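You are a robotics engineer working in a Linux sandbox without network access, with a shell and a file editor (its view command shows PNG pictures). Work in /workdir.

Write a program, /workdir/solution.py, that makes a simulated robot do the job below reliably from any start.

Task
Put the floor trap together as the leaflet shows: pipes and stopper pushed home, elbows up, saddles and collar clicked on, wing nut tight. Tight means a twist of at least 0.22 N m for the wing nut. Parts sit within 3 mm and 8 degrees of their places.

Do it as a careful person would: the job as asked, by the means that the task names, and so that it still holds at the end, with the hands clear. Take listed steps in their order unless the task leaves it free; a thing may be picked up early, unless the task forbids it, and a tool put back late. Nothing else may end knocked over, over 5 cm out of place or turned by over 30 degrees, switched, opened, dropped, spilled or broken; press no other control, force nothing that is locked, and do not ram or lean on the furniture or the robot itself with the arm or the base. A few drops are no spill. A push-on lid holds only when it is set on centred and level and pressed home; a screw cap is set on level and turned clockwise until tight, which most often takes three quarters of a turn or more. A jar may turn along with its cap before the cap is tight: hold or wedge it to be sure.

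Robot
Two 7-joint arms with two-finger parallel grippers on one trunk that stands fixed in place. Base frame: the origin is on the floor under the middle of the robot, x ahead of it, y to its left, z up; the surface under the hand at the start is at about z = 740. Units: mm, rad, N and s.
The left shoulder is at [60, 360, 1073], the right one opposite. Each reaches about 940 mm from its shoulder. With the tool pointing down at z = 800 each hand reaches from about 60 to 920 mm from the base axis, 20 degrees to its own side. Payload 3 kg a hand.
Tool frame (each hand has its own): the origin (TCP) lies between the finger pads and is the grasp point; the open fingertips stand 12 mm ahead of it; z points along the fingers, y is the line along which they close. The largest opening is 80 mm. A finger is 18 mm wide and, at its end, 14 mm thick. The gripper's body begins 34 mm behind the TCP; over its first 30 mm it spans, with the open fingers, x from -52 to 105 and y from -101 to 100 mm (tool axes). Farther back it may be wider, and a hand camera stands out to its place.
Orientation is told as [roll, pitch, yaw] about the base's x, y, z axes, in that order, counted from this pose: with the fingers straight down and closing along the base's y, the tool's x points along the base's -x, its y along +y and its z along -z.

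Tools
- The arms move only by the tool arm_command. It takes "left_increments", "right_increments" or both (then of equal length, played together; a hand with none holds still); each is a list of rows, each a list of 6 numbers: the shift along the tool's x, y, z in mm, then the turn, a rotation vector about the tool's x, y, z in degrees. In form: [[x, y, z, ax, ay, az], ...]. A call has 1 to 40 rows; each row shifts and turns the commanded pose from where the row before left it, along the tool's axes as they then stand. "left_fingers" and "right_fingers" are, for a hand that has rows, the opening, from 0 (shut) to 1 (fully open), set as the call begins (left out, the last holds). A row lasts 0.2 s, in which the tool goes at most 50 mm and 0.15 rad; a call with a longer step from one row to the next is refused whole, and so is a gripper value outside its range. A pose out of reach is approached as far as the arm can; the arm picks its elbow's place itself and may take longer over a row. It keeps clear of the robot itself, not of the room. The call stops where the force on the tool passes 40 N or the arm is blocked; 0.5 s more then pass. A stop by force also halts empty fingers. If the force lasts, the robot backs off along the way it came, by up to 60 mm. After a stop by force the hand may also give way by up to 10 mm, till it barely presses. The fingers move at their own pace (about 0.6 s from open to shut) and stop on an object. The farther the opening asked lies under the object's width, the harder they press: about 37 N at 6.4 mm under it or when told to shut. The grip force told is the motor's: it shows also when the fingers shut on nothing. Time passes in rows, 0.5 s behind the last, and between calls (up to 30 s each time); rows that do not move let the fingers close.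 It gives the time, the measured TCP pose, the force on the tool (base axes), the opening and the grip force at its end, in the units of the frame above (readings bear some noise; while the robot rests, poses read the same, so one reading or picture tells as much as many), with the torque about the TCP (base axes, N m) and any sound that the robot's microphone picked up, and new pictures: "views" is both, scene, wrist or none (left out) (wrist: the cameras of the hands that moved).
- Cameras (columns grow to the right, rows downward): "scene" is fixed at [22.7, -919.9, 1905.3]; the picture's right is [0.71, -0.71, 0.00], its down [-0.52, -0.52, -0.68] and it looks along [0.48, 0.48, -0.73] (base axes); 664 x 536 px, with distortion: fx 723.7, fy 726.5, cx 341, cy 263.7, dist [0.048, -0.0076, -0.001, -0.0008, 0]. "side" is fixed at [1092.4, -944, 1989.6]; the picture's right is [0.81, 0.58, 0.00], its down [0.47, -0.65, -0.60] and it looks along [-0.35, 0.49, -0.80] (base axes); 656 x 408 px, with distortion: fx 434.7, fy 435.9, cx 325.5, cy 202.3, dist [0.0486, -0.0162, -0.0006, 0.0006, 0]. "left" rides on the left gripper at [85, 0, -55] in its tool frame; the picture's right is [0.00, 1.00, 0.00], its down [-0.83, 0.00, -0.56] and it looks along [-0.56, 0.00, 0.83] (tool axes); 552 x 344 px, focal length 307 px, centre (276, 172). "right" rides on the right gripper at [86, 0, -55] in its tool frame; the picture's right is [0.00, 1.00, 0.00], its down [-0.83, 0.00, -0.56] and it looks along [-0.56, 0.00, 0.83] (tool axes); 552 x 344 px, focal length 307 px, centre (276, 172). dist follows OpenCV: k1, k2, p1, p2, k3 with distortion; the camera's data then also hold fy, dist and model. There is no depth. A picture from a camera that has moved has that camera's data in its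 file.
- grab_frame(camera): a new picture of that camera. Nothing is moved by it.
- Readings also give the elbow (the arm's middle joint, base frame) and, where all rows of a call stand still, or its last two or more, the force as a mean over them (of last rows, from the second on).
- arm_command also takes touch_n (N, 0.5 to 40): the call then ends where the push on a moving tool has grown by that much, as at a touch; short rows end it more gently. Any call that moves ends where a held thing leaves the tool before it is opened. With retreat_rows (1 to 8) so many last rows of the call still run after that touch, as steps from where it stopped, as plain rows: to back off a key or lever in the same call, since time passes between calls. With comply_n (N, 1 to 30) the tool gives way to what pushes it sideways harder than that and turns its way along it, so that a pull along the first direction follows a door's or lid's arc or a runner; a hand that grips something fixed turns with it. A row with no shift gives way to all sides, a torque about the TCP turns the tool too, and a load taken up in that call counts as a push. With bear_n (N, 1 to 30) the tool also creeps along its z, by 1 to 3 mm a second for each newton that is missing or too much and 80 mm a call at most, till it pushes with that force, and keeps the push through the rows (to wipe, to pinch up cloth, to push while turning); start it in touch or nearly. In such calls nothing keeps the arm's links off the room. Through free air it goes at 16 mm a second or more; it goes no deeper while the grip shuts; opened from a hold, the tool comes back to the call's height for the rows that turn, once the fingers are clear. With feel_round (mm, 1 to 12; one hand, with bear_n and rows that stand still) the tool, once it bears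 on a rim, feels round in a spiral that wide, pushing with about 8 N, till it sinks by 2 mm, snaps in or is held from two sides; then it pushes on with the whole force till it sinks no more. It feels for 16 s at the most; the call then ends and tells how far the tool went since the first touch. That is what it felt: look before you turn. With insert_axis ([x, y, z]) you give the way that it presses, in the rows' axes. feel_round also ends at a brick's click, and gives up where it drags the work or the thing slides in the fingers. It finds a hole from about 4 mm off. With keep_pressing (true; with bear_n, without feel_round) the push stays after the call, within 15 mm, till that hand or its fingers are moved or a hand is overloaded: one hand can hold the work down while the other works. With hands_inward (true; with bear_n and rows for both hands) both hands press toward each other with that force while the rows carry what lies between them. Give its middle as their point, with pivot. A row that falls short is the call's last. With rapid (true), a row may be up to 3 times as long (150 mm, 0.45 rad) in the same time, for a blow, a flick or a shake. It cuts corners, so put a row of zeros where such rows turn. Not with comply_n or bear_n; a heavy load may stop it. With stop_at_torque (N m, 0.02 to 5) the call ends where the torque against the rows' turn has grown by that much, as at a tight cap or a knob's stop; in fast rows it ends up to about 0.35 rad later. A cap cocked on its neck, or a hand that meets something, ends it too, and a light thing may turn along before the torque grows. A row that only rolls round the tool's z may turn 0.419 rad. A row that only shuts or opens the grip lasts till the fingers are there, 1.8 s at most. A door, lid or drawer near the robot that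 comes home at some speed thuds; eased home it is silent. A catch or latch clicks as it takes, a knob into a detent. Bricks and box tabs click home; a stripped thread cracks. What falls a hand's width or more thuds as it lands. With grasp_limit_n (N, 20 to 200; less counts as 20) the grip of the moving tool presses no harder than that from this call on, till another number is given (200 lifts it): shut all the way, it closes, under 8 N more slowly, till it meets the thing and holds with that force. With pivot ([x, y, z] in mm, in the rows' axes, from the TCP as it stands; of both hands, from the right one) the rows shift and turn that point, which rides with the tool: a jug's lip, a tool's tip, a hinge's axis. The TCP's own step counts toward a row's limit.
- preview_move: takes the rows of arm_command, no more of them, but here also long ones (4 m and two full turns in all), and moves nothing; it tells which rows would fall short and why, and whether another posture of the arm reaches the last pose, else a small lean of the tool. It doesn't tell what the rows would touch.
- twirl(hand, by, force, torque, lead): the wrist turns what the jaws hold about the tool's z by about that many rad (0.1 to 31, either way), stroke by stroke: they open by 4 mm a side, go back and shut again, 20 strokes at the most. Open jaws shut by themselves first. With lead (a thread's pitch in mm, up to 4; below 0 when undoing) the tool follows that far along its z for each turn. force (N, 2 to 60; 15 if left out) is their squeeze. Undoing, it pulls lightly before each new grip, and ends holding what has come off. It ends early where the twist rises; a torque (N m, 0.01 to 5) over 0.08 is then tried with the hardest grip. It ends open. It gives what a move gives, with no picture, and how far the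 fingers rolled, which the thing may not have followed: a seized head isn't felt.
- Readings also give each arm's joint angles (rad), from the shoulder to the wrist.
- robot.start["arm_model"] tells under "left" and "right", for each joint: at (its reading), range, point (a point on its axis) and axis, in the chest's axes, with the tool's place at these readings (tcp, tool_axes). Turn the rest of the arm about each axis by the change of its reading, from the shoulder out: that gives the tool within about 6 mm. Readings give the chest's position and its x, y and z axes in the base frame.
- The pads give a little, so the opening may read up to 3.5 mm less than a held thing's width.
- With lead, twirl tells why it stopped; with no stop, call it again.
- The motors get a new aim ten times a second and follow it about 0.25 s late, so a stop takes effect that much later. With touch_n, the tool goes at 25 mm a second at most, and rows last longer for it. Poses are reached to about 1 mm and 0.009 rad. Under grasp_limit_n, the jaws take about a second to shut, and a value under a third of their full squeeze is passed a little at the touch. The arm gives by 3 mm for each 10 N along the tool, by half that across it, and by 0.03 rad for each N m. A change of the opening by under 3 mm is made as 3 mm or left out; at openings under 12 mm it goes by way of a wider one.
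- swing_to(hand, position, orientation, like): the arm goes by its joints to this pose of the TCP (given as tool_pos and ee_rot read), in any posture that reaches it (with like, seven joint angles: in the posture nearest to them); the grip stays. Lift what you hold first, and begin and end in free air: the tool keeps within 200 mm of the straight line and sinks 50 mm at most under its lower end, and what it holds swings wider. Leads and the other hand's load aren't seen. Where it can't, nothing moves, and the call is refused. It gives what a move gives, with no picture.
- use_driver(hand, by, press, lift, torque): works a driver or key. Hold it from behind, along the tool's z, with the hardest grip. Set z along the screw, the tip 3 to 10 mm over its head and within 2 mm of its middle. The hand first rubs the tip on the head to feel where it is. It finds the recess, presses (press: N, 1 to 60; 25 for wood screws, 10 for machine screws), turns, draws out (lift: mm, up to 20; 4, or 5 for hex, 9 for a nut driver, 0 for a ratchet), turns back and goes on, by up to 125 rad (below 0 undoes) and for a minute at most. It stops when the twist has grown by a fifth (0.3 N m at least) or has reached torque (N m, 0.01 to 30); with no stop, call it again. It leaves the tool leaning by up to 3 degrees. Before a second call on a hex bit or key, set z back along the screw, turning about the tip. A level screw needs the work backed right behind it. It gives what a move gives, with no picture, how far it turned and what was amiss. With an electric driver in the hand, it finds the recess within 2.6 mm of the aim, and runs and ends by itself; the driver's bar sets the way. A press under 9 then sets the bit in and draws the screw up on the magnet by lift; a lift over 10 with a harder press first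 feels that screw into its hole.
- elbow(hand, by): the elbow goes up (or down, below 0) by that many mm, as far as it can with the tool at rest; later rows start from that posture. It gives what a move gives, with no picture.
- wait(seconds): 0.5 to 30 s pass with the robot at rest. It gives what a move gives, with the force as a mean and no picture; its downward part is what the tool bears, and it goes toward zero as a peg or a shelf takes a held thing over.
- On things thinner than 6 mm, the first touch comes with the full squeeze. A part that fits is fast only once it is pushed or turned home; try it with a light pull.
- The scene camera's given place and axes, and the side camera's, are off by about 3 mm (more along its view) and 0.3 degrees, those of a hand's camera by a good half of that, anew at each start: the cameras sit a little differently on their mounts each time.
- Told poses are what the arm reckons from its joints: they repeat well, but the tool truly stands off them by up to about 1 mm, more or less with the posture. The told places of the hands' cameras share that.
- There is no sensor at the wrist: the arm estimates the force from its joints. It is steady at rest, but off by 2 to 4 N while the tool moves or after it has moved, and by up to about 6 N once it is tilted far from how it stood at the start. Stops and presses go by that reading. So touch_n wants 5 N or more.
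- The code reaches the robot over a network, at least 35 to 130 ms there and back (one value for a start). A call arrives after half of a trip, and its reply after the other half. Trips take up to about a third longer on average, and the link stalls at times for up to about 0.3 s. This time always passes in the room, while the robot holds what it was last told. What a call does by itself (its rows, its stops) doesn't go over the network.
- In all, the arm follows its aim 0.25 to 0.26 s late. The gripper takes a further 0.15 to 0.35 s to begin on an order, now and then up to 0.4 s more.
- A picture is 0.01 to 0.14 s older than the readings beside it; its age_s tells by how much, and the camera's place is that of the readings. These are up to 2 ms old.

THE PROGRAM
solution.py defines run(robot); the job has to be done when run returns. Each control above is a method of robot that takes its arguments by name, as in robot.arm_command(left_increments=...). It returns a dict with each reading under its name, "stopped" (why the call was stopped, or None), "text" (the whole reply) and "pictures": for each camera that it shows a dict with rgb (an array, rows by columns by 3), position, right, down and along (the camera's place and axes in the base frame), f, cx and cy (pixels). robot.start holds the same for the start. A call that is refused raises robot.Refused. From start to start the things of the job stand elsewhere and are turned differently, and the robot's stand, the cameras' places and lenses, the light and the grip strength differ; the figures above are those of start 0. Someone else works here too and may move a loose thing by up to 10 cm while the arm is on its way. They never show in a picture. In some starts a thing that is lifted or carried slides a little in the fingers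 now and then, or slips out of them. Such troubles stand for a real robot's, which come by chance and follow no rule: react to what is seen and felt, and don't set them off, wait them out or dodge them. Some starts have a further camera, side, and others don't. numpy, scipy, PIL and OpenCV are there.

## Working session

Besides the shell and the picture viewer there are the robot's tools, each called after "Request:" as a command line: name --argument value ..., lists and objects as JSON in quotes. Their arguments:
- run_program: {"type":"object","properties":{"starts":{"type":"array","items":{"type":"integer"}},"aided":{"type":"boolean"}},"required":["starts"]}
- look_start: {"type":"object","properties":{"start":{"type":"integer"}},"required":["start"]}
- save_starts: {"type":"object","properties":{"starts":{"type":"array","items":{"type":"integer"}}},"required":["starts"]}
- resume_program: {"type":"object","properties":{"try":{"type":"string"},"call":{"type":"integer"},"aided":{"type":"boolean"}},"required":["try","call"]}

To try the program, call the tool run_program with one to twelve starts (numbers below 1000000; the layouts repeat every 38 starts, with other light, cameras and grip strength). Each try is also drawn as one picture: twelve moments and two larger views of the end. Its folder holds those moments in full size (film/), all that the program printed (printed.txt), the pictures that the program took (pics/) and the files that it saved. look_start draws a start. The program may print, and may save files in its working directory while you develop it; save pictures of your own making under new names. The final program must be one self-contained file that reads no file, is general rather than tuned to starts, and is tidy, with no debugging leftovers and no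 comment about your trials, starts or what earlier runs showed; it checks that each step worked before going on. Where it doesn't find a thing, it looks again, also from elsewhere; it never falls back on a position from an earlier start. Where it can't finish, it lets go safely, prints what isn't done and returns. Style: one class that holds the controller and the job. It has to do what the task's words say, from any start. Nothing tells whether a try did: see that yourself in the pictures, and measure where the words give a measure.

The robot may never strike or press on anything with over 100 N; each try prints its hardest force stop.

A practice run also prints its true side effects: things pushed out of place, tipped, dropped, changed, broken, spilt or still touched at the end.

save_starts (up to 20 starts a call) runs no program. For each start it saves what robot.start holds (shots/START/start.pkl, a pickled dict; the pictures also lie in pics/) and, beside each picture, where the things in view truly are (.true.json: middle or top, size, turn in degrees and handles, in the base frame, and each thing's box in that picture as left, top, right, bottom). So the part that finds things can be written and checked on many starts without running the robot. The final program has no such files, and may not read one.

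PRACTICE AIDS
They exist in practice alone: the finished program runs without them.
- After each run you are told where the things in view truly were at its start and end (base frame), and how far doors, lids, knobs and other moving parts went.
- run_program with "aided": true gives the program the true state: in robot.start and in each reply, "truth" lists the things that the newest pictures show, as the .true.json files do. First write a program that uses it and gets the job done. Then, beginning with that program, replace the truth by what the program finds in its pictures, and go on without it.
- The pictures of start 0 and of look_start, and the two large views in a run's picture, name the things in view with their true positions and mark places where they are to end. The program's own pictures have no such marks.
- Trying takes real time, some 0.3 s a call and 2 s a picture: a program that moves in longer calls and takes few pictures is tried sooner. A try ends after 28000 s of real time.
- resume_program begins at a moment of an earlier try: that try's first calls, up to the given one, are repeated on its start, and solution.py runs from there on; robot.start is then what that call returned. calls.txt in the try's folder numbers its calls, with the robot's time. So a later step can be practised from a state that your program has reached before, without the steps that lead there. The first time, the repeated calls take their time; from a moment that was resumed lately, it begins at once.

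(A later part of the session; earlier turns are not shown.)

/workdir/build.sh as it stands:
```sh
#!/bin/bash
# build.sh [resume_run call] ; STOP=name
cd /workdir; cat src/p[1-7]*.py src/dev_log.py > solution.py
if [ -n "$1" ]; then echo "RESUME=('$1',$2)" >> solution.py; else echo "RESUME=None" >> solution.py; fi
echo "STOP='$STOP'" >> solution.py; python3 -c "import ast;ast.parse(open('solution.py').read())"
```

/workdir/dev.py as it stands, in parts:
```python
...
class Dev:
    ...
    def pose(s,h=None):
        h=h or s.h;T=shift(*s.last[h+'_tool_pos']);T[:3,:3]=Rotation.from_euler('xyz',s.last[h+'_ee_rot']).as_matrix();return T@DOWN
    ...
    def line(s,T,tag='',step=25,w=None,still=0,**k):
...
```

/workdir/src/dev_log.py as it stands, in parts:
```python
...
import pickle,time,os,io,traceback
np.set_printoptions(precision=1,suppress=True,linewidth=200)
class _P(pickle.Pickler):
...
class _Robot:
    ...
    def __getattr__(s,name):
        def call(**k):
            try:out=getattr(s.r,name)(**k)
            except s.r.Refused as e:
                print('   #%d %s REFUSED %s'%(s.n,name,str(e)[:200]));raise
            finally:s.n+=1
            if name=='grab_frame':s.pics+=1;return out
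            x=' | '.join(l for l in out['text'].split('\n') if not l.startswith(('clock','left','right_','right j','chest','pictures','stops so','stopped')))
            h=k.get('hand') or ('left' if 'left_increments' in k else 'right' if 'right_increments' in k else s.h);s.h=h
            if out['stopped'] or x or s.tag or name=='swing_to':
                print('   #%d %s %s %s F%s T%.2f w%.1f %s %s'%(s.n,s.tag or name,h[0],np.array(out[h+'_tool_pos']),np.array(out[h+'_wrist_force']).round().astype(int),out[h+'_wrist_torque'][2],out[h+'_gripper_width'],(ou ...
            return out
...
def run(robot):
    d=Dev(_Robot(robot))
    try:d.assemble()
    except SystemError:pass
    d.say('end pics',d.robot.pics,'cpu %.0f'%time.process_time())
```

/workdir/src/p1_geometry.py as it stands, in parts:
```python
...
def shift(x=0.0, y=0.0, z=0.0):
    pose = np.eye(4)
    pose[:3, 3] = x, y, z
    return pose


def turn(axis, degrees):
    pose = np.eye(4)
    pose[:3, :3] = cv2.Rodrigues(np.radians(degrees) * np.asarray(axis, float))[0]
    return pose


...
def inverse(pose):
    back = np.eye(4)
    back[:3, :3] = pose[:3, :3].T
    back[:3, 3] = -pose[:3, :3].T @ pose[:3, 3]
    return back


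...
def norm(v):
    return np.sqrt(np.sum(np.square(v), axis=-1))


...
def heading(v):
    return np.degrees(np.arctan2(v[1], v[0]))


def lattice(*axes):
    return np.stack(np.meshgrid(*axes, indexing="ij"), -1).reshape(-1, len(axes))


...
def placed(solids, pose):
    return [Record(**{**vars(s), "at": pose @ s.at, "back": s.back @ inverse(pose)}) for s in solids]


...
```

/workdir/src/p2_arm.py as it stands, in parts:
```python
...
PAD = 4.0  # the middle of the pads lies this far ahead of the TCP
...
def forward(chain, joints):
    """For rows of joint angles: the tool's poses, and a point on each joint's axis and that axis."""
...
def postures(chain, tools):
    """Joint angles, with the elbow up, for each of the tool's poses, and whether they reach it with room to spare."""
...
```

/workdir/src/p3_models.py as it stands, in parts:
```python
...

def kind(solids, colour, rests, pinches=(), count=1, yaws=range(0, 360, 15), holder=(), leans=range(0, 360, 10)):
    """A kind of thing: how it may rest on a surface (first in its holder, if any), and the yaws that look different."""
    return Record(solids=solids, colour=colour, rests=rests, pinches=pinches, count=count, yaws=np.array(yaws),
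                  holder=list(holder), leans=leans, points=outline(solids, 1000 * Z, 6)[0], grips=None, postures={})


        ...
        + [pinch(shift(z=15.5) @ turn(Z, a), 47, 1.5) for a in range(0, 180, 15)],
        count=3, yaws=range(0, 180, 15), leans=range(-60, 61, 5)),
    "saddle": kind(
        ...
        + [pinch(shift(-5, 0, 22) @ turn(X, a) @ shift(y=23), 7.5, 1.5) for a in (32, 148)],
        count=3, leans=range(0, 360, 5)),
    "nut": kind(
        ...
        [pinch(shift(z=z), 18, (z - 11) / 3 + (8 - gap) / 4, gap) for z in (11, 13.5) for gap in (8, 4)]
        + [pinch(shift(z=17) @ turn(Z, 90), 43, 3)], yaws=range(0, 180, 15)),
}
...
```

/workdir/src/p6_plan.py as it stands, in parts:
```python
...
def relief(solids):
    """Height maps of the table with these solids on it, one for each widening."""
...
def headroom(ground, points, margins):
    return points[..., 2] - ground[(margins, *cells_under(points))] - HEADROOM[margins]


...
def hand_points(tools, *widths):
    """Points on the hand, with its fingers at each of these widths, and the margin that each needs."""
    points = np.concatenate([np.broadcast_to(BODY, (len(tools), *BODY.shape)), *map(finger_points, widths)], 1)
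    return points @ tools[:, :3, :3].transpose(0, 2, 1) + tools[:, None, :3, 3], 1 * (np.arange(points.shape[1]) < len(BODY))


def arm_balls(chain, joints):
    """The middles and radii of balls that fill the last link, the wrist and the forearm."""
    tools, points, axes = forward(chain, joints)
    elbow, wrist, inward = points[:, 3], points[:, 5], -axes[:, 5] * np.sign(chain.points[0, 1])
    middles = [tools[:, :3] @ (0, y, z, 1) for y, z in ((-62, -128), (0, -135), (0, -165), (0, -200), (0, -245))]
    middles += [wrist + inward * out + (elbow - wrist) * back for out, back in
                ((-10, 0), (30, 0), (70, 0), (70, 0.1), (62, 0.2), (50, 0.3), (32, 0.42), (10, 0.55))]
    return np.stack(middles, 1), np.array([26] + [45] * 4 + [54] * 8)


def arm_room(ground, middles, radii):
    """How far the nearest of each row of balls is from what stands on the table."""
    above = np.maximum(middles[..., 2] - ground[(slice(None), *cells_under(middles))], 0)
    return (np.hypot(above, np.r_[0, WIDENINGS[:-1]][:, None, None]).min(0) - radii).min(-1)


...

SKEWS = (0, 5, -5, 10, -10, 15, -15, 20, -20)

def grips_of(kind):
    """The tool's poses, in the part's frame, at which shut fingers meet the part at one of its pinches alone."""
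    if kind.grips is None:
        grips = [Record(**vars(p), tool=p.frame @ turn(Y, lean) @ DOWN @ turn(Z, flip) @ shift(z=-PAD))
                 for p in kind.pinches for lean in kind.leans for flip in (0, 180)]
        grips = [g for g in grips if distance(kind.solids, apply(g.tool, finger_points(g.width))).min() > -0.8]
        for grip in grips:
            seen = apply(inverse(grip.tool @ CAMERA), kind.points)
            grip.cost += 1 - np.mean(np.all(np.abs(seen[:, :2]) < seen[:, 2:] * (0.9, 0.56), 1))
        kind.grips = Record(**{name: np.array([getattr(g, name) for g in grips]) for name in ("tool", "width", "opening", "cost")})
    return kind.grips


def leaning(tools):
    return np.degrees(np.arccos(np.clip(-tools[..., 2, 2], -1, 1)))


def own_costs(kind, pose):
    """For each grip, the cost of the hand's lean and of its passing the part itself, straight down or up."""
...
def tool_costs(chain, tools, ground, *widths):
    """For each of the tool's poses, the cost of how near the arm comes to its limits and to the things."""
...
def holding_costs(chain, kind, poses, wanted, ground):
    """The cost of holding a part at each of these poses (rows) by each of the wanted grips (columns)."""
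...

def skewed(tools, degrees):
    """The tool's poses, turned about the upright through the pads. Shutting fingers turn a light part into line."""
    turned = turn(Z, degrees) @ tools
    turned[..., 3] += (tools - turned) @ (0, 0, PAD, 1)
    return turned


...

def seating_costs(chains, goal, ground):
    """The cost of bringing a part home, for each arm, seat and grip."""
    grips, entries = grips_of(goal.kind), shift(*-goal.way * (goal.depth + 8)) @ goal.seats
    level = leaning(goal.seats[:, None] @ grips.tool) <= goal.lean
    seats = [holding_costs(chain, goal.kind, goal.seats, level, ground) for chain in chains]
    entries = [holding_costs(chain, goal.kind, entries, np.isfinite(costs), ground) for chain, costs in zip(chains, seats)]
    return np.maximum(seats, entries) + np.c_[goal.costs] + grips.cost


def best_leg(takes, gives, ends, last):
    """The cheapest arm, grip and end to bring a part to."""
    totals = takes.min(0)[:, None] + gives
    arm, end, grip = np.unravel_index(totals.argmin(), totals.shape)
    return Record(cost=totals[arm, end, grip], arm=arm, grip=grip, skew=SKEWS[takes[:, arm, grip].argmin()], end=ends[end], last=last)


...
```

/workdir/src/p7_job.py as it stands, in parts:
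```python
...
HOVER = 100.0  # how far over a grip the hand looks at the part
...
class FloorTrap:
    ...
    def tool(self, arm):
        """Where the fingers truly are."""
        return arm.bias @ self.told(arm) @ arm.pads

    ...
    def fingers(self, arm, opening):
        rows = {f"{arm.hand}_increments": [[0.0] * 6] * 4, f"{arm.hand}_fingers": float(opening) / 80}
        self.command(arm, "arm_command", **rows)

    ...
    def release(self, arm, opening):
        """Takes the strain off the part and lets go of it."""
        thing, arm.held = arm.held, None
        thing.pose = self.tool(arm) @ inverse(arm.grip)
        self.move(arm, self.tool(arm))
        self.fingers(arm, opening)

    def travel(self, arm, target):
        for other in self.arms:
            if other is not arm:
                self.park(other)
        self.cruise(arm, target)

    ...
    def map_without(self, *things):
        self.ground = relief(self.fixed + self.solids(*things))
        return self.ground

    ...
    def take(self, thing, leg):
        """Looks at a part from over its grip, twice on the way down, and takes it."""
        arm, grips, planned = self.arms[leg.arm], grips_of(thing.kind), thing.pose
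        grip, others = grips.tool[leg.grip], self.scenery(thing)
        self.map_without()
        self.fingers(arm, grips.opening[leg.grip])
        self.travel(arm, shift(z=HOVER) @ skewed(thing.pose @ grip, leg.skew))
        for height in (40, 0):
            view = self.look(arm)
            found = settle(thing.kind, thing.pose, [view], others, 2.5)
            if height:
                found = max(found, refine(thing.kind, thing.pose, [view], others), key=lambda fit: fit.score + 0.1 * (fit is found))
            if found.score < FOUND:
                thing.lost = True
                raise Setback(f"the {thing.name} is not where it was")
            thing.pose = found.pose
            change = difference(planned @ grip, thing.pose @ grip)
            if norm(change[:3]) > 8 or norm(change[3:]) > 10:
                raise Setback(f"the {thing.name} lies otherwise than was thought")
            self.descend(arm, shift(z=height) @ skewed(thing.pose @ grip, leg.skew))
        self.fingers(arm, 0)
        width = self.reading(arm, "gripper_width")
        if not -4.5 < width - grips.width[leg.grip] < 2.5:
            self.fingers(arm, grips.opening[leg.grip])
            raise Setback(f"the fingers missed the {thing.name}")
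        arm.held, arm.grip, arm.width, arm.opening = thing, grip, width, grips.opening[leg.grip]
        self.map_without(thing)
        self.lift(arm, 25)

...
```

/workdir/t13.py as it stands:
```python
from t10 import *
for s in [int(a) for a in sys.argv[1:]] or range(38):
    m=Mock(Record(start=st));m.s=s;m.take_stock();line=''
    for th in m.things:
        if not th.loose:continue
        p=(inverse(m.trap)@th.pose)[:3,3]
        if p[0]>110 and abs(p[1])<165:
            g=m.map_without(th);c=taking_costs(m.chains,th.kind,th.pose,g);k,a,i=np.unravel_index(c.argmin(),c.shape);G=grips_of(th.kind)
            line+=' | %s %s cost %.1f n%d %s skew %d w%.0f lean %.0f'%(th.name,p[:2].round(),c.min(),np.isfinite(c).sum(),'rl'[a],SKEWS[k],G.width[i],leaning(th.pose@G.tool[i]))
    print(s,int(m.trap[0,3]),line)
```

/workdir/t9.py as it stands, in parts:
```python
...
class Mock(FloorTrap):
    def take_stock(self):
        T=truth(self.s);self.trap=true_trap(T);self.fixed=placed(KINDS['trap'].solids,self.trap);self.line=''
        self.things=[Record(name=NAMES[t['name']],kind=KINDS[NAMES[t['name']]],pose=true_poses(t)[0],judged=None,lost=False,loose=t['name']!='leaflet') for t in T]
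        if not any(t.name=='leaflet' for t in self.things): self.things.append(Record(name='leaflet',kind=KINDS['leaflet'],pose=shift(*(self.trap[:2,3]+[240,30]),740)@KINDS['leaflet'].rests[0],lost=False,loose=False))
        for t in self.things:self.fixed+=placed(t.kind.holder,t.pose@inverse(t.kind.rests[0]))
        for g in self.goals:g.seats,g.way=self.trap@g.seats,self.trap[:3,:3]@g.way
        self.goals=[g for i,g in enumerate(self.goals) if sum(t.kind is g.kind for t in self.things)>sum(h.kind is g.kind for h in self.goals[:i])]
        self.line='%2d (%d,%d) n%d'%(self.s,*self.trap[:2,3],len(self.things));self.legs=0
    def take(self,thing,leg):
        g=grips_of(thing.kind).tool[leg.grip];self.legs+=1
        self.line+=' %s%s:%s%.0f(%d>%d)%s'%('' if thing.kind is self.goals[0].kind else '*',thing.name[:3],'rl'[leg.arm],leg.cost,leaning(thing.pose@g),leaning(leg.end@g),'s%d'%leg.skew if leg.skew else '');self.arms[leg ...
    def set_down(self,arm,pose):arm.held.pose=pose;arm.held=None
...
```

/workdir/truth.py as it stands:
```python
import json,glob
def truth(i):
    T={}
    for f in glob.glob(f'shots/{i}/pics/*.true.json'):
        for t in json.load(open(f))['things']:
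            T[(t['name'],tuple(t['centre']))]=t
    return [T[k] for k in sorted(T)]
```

```bash
cd /workdir; export OMP_NUM_THREADS=1; python3 - <<'E'
s=open('src/p6_plan.py').read()
def sub(a,b):
    global s
    assert a in s,a
    s=s.replace(a,b)
sub('[54] * 8','[56] * 8')
sub('SKEWS = (0, 5, -5, 10, -10, 15, -15, 20, -20)','SWERVES = lattice((0, 6, -6, 12, -12, 19, -19), (0, 0.5, -0.5, 1, -1))  # degrees askew, and shares of the spare opening')
a=s.index('def skewed');b=s.index('def seating_costs')
s=s[:a]+'''def swerved(tools, openings, swerve):
    """The tool's poses and openings, askew and off centre. The shutting fingers draw a light part into line."""
    offsets = swerve[1] * (80 - openings) / 2
    turned = turn(Z, swerve[0]) @ tools
    turned[..., 3] += (tools - turned) @ (0, 0, PAD, 1) + turned[..., 1] * offsets[..., None]
    return turned, openings + 2 * np.abs(offsets)


def taking_costs(chains, kind, pose, ground):
    """The cost of taking a part where it rests, for each swerve, arm and grip; swerves count only where they are needed."""
    grips, own = grips_of(kind), own_costs(kind, pose)
    costs = np.full((len(SWERVES), len(chains), len(own)), np.inf)
    costs[0] = [holding_costs(chain, kind, pose[None], True, ground)[0] for chain in chains]
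    if kind.slides and costs.min() > 5:
        ground, able = np.maximum(ground, relief(placed(kind.solids, pose))), np.isfinite(own)
        for row, swerve in zip(costs[1:], SWERVES[1:]):
            tools, openings = swerved(pose @ grips.tool[able], grips.opening[able], swerve)
            extra = own[able] + abs(swerve[0]) / 4 + (openings - grips.opening[able]) / 12
            row[:, able] = [tool_costs(chain, tools, ground, openings) + extra for chain in chains]
    return costs + grips.cost


'''+s[b:]
sub("skew=SKEWS[takes[:, arm, grip].argmin()], end=ends[end], last=last)","swerve=SWERVES[takes[:, arm, grip].argmin()],\n                  end=ends[end], last=last)")
open('src/p6_plan.py','w').write(s)
s=open('src/p3_models.py').read()
sub("holder=(), leans=range(0, 360, 10)):","holder=(), slides=False):")
sub("leans=leans,","slides=slides,")
sub("leans=range(-60, 61, 5)","slides=True");sub("leans=range(0, 360, 5)","slides=True")
sub("43, 3)], yaws=range(0, 180, 15)),","43, 3)], yaws=range(0, 180, 15), slides=True),")
open('src/p3_models.py','w').write(s)
s=open('src/p6_plan.py').read()
sub("for lean in kind.leans","for lean in range(0, 360, 5 if kind.slides else 10)")
open('src/p6_plan.py','w').write(s)
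s=open('src/p7_job.py').read()
sub('''        self.fingers(arm, grips.opening[leg.grip])
        self.travel(arm, shift(z=HOVER) @ skewed(thing.pose @ grip, leg.skew))
''','''        tool, opening = swerved(thing.pose @ grip, grips.opening[leg.grip], leg.swerve)
        self.fingers(arm, opening)
        self.travel(arm, shift(z=HOVER) @ tool)
''')
sub("skewed(thing.pose @ grip, leg.skew)","swerved(thing.pose @ grip, grips.opening[leg.grip], leg.swerve)[0]")
sub('''            self.fingers(arm, grips.opening[leg.grip])
            raise''','''            self.fingers(arm, opening)
            raise''')
open('src/p7_job.py','w').write(s)
s=open('t9.py').read();sub("'s%d'%leg.skew if leg.skew else ''","'s%d,%.1f'%tuple(leg.swerve) if leg.swerve.any() else ''");open('t9.py','w').write(s)
s=open('t13.py').read();sub("skew %d","sw %s");sub("SKEWS[k]","SWERVES[k]");open('t13.py','w').write(s)
s=open('src/dev_log.py').read();sub("skew %d","sw %s");sub("leg.skew","leg.swerve");open('src/dev_log.py','w').write(s)
E
time python3 t13.py 0 2 7 8 20 28 29 30 31 34 36 37
```

```text
0 695  | saddle [ 142. -106.] cost 1.2 n4 r sw [0. 0.] w16 lean 14 | bung [157.  89.] cost 4.9 n1 l sw [0. 0.] w47 lean 40
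2 644  | saddle [ 179. -127.] cost 1.9 n8 r sw [0. 0.] w16 lean 14 | bung [197.  37.] cost inf n0 r sw [0. 0.] w12 lean 0
7 694  | bung [181.  56.] cost inf n0 r sw [0. 0.] w12 lean 0
8 644  | bung [175.  49.] cost 4.8 n91 r sw [ 0.  -0.5] w12 lean 10
20 694  | saddle [139. -73.] cost 6.7 n40 r sw [0. 1.] w16 lean 24 | bung [180. 102.] cost 2.3 n16 l sw [0. 0.] w47 lean 15
28 694  | saddle [181. -85.] cost 3.8 n2 r sw [-6.  0.] w16 lean 14
29 645  | saddle [ 168. -140.] cost 1.0 n22 r sw [0. 0.] w16 lean 1 | bung [142.  51.] cost 5.2 n112 r sw [-6.   0.5] w30 lean 5 | bung [155. 155.] cost 0.5 n132 l sw [0. 0.] w12 lean 10
30 695  | saddle [171. -56.] cost inf n0 r sw [0. 0.] w28 lean 91
31 644  | saddle [ 179. -163.] cost 1.8 n7 r sw [0. 0.] w16 lean 14 | bung [162.  82.] cost 4.4 n9 l sw [0. 0.] w47 lean 15 | bung [178. -93.] cost 0.3 n30 r sw [0. 0.] w12 lean 5
34 644  | saddle [193. -12.] cost 4.0 n19 r sw [6. 0.] w17 lean 10 | bung [172. 122.] cost 0.5 n60 l sw [0. 0.] w12 lean 10
36 644  | bung [152.  32.] cost 9.2 n12 l sw [12. -1.] w12 lean 10
37 694  | saddle [ 176. -156.] cost 4.5 n40 r sw [-6.  0.] w16 lean 24 | bung [173.  64.] cost 5.3 n20 l sw [0.  0.5] w12 lean 30
real	0m11.780s
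user	0m11.577s
sys	0m0.182s
```

```bash
cd /workdir; export OMP_NUM_THREADS=1; cat > t16.py <<'E'
from t9 import *
rng=np.random.default_rng(0)
ROLL=float(sys.argv[1])
for s,name in [(7,'bung'),(30,'saddle'),(2,'bung'),(36,'bung'),(20,'saddle')]:
  m=Mock(Record(start=st));m.s=s;m.take_stock()
  for th in m.things:
    p=(inverse(m.trap)@th.pose)[:3,3]
    if th.name==name and p[0]>110 and abs(p[1])<100:
        ground=m.map_without();g=grips_of(th.kind);c=np.flatnonzero(np.isfinite(own_costs(th.kind,th.pose)))
        N=60000;i=rng.choice(c,N);sk=rng.uniform(-25,25,N);dl=rng.uniform(-3,3,N);back=rng.uniform(0,4,N);off=rng.uniform(-1,1,N);ro=rng.uniform(-ROLL,ROLL,N)
        R=[swerved(th.pose@g.tool[k]@shift(z=PAD)@turn(Y,d)@turn(X,r)@shift(z=-PAD-b),g.opening[k],(a,o)) for k,a,d,b,o,r in zip(i,sk,dl,back,off,ro)];tools=np.array([r[0] for r in R]);op=np.array([r[1] for r in R])
        for h,ch in zip('rl',m.chains):
            k=np.flatnonzero(norm(tools[:,:3]@(0,0,-207,1)-ch.points[0])<815)
            if not len(k):continue
            hb=[];hf=[]
            for part in np.array_split(k,1+len(k)//1000):
                pts,mm=hand_points(tools[part],op[part]);hr=headroom(ground,pts,mm);hb+=list(hr[:,mm==1].min(1));hf+=list(hr[:,mm==0].min(1))
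            hb,hf=np.array(hb),np.array(hf);keep=(hb>-5)&(hf>0);k,hb=k[keep],hb[keep]
            if not len(k):continue
            q,ok=postures(ch,tools[k]);ok=norm(forward(ch,q)[0][:,:3,3]-tools[k,:3,3])<1.5;k,q,hb=k[ok],q[ok],hb[ok]
            if not len(k):continue
            da=arm_room(ground,*arm_balls(ch,q))
            for j in np.argsort(-np.minimum(np.minimum(da,5+3*hb),(q[:,3]-.53)*100))[:2]:
                n=k[j];print(s,name,p[:2].round(),h,len(k),'arm %.0f body %.0f q4 %.2f q5 %.2f skew %.0f off %.1f roll %.0f back %.0f w%.0f lean %.0f to %.0f cam %.0f'%(da[j],hb[j],q[j,3],q[j,4],sk[n],off[n],ro[n],back[n],g.width[i[n]],leaning(tools[n]),heading(tools[n,:3,2]),heading(tools[n,:3,0])),flush=True)
E
python3 t16.py 0 > tmp/o1 & python3 t16.py 20; wait; echo; cat tmp/o1
```

```text
7 bung [181.  56.] r 177 arm -40 body 23 q4 0.82 q5 -0.04 skew -11 off -0.5 roll 3 back 1 w30 lean 38 to 20 cam 15
7 bung [181.  56.] r 177 arm -40 body 8 q4 0.75 q5 0.05 skew -8 off -0.9 roll 4 back 1 w47 lean 38 to 26 cam 18
7 bung [181.  56.] l 1 arm -4 body 11 q4 0.55 q5 -0.46 skew 1 off -0.9 roll -17 back 2 w30 lean 43 to 1 cam 27
30 saddle [171. -56.] r 109 arm 32 body 6 q4 0.94 q5 0.48 skew 5 off -1.0 roll 4 back 3 w17 lean 38 to 50 cam 41
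30 saddle [171. -56.] r 109 arm 21 body 9 q4 0.86 q5 0.38 skew -9 off -0.0 roll 7 back 4 w17 lean 37 to 41 cam 28
2 bung [197.  37.] r 839 arm 10 body 3 q4 0.81 q5 0.30 skew -18 off -0.6 roll -20 back 3 w30 lean 23 to 71 cam 133
2 bung [197.  37.] r 839 arm 9 body 9 q4 0.62 q5 -0.26 skew 15 off -0.7 roll -18 back 3 w12 lean 19 to -37 cam 76
2 bung [197.  37.] l 226 arm 14 body 3 q4 0.64 q5 0.22 skew 15 off 0.8 roll 16 back 1 w30 lean 32 to -46 cam 166
2 bung [197.  37.] l 226 arm 9 body 7 q4 0.61 q5 0.16 skew 13 off -1.0 roll -16 back 2 w12 lean 20 to -54 cam 74
36 bung [152.  32.] r 217 arm 21 body 13 q4 0.75 q5 0.21 skew 9 off -0.9 roll -11 back 1 w30 lean 15 to 99 cam 146
36 bung [152.  32.] r 217 arm 20 body 15 q4 0.88 q5 0.31 skew 8 off -0.5 roll -17 back 3 w30 lean 21 to 91 cam 145
36 bung [152.  32.] l 277 arm 47 body 15 q4 0.96 q5 0.32 skew -18 off -0.3 roll -20 back 2 w12 lean 22 to -84 cam 29
36 bung [152.  32.] l 277 arm 62 body 13 q4 0.94 q5 0.32 skew 21 off -0.6 roll -19 back 3 w30 lean 23 to -79 cam -22
20 saddle [139. -73.] r 66 arm 32 body 10 q4 1.10 q5 -0.02 skew 15 off 1.0 roll -0 back 2 w16 lean 35 to 20 cam 20
20 saddle [139. -73.] r 66 arm 31 body 25 q4 0.83 q5 -0.07 skew -13 off 0.9 roll 4 back 4 w16 lean 17 to 7 cam -8
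20 saddle [139. -73.] l 4 arm -46 body 12 q4 0.75 q5 0.05 skew -21 off -0.1 roll -8 back 3 w16 lean 33 to -30 cam -16
20 saddle [139. -73.] l 4 arm -46 body 13 q4 0.67 q5 -0.03 skew -20 off -0.1 roll -4 back 2 w16 lean 31 to -24 cam -15

7 bung [181.  56.] r 485 arm -40 body 24 q4 0.80 q5 -0.11 skew -10 off -0.2 roll 0 back 1 w30 lean 37 to 16 cam 16
7 bung [181.  56.] r 485 arm -40 body 11 q4 0.74 q5 0.07 skew 2 off -0.9 roll 0 back 2 w47 lean 36 to 28 cam 28
30 saddle [171. -56.] r 246 arm 22 body 6 q4 0.90 q5 0.35 skew 7 off -0.9 roll 0 back 2 w17 lean 33 to 45 cam 43
30 saddle [171. -56.] r 246 arm 20 body 7 q4 0.91 q5 0.35 skew 5 off -0.7 roll 0 back 4 w17 lean 34 to 43 cam 41
2 bung [197.  37.] r 1970 arm 2 body 8 q4 0.56 q5 -0.34 skew 1 off -0.4 roll 0 back 3 w30 lean 26 to -28 cam -28
2 bung [197.  37.] r 1970 arm 2 body 6 q4 0.62 q5 -0.36 skew 1 off 0.4 roll 0 back 3 w30 lean 27 to -28 cam 152
2 bung [197.  37.] l 547 arm 3 body 0 q4 0.62 q5 0.05 skew -2 off -0.9 roll 0 back 1 w30 lean 30 to -31 cam -31
2 bung [197.  37.] l 547 arm 2 body 31 q4 0.62 q5 -0.07 skew 11 off -0.8 roll 0 back 4 w30 lean 27 to -18 cam -18
36 bung [152.  32.] r 366 arm 8 body 35 q4 0.61 q5 0.04 skew 1 off -0.3 roll 0 back 4 w12 lean 7 to 48 cam -132
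36 bung [152.  32.] r 366 arm 8 body 34 q4 0.69 q5 0.05 skew 6 off -0.2 roll 0 back 3 w12 lean 7 to 53 cam 53
36 bung [152.  32.] l 225 arm 21 body 20 q4 0.70 q5 0.07 skew 15 off -0.8 roll 0 back 0 w12 lean 5 to -118 cam 62
36 bung [152.  32.] l 225 arm 56 body 31 q4 0.70 q5 0.26 skew 20 off -0.8 roll 0 back 3 w12 lean 18 to -113 cam 67
20 saddle [139. -73.] r 308 arm 34 body 26 q4 0.88 q5 0.04 skew 21 off 0.9 roll 0 back 4 w16 lean 23 to 26 cam 26
20 saddle [139. -73.] r 308 arm 33 body 13 q4 1.08 q5 -0.05 skew 12 off 0.9 roll 0 back 1 w16 lean 32 to 17 cam 17
20 saddle [139. -73.] l 12 arm -40 body 3 q4 0.61 q5 -0.13 skew -20 off -0.1 roll 0 back 2 w16 lean 30 to -15 cam -15
20 saddle [139. -73.] l 12 arm -46 body 20 q4 0.70 q5 0.09 skew -0 off -0.9 roll 0 back 3 w8 lean 32 to -28 cam -27
```

```bash
cd /workdir; python3 - <<'E'
s=open('src/dev_log.py').read()
def sub(a,b):
    global s
    assert a in s,a
    s=s.replace(a,b)
sub("np.set_printoptions(precision=1","_log=open('log.txt','w');_print=print\ndef print(*a,**k):_print(*a,file=_log,flush=True)\nnp.set_printoptions(precision=1")
sub("'stops so','stopped')","'stops so','stopped','hardest press')")
sub(" or name=='swing_to':",":")
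sub("(out['stopped'] or '')[:60]","(out['stopped'] or '').replace('stopped in ','').replace('the force on the tool ','F ').replace(' hand)',')').replace('; the commanded pose is now the measured one','')[:110]")
sub("    except SystemError:pass\n","    except SystemError:pass\n    except Exception:print(traceback.format_exc());raise\n")
open('src/dev_log.py','w').write(s)
E
./build.sh 016_start0 237
```

```text
(no output)
```

Request:
resume_program --try "016_start0" --call 237

```text
start 0: the program ran to its end; ended at 2650 s after 1330 calls; force stops 0; side effects: none; picture: runs/018_start0/film.png
truly, at the start (base frame, mm): test bung middle [559.0, 162.0, 756.0], turned 79.0 degrees; test bung middle [852.0, 9.0, 756.0], turned -167.0 degrees; test bung middle [668.0, 167.0, 756.0], turned -107.0 degrees; siphon baffle middle [782.0, -355.0, 787.0], turned -90.0 degrees; sealing lid middle [676.0, -575.0, 752.0], turned 77.0 degrees; inlet branch middle [571.0, 292.0, 777.0], turned 179.0 degrees; pipe saddle middle [548.0, -542.0, 748.0], turned -84.0 degrees; inlet branch middle [653.0, 303.0, 777.0], turned 173.0 degrees; pipe saddle middle [807.0, -554.0, 748.0], turned 20.0 degrees; inlet branch middle [730.0, 283.0, 777.0], turned -178.0 degrees; pipe saddle middle [860.0, -169.0, 748.0], turned 36.0 degrees; blanking stopper middle [832.0, 193.0, 763.0], turned 178.0 degrees; outlet pipe middle [818.0, 295.0, 772.0], turned -180.0 degrees; riser collar middle [939.0, -485.0, 759.0], turned 171.0 degrees; wing nut middle [564.0, -389.0, 750.0], turned 14.0 degrees
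truly, at the end (base frame, mm): test bung middle [620.0, 202.0, 757.0], turned -41.0 degrees; siphon baffle middle [719.0, -80.0, 830.0], turned 90.0 degrees; sealing lid middle [676.0, -575.0, 752.0], turned 77.0 degrees; inlet branch middle [598.0, -150.0, 791.0], turned -54.0 degrees; pipe saddle middle [612.0, -141.0, 784.0], turned -144.0 degrees; inlet branch middle [732.0, 33.0, 791.0], turned 162.0 degrees; pipe saddle middle [727.0, 18.0, 784.0], turned 71.0 degrees; inlet branch middle [732.0, -194.0, 791.0], turned 18.0 degrees; pipe saddle middle [727.0, -178.0, 784.0], turned -72.0 degrees; blanking stopper middle [630.0, -33.0, 777.0], turned -126.0 degrees; outlet pipe middle [804.0, -80.0, 814.0], turned 90.0 degrees; riser collar middle [939.0, -485.0, 759.0], turned 171.0 degrees; wing nut middle [564.0, -389.0, 750.0], turned 14.0 degrees
```

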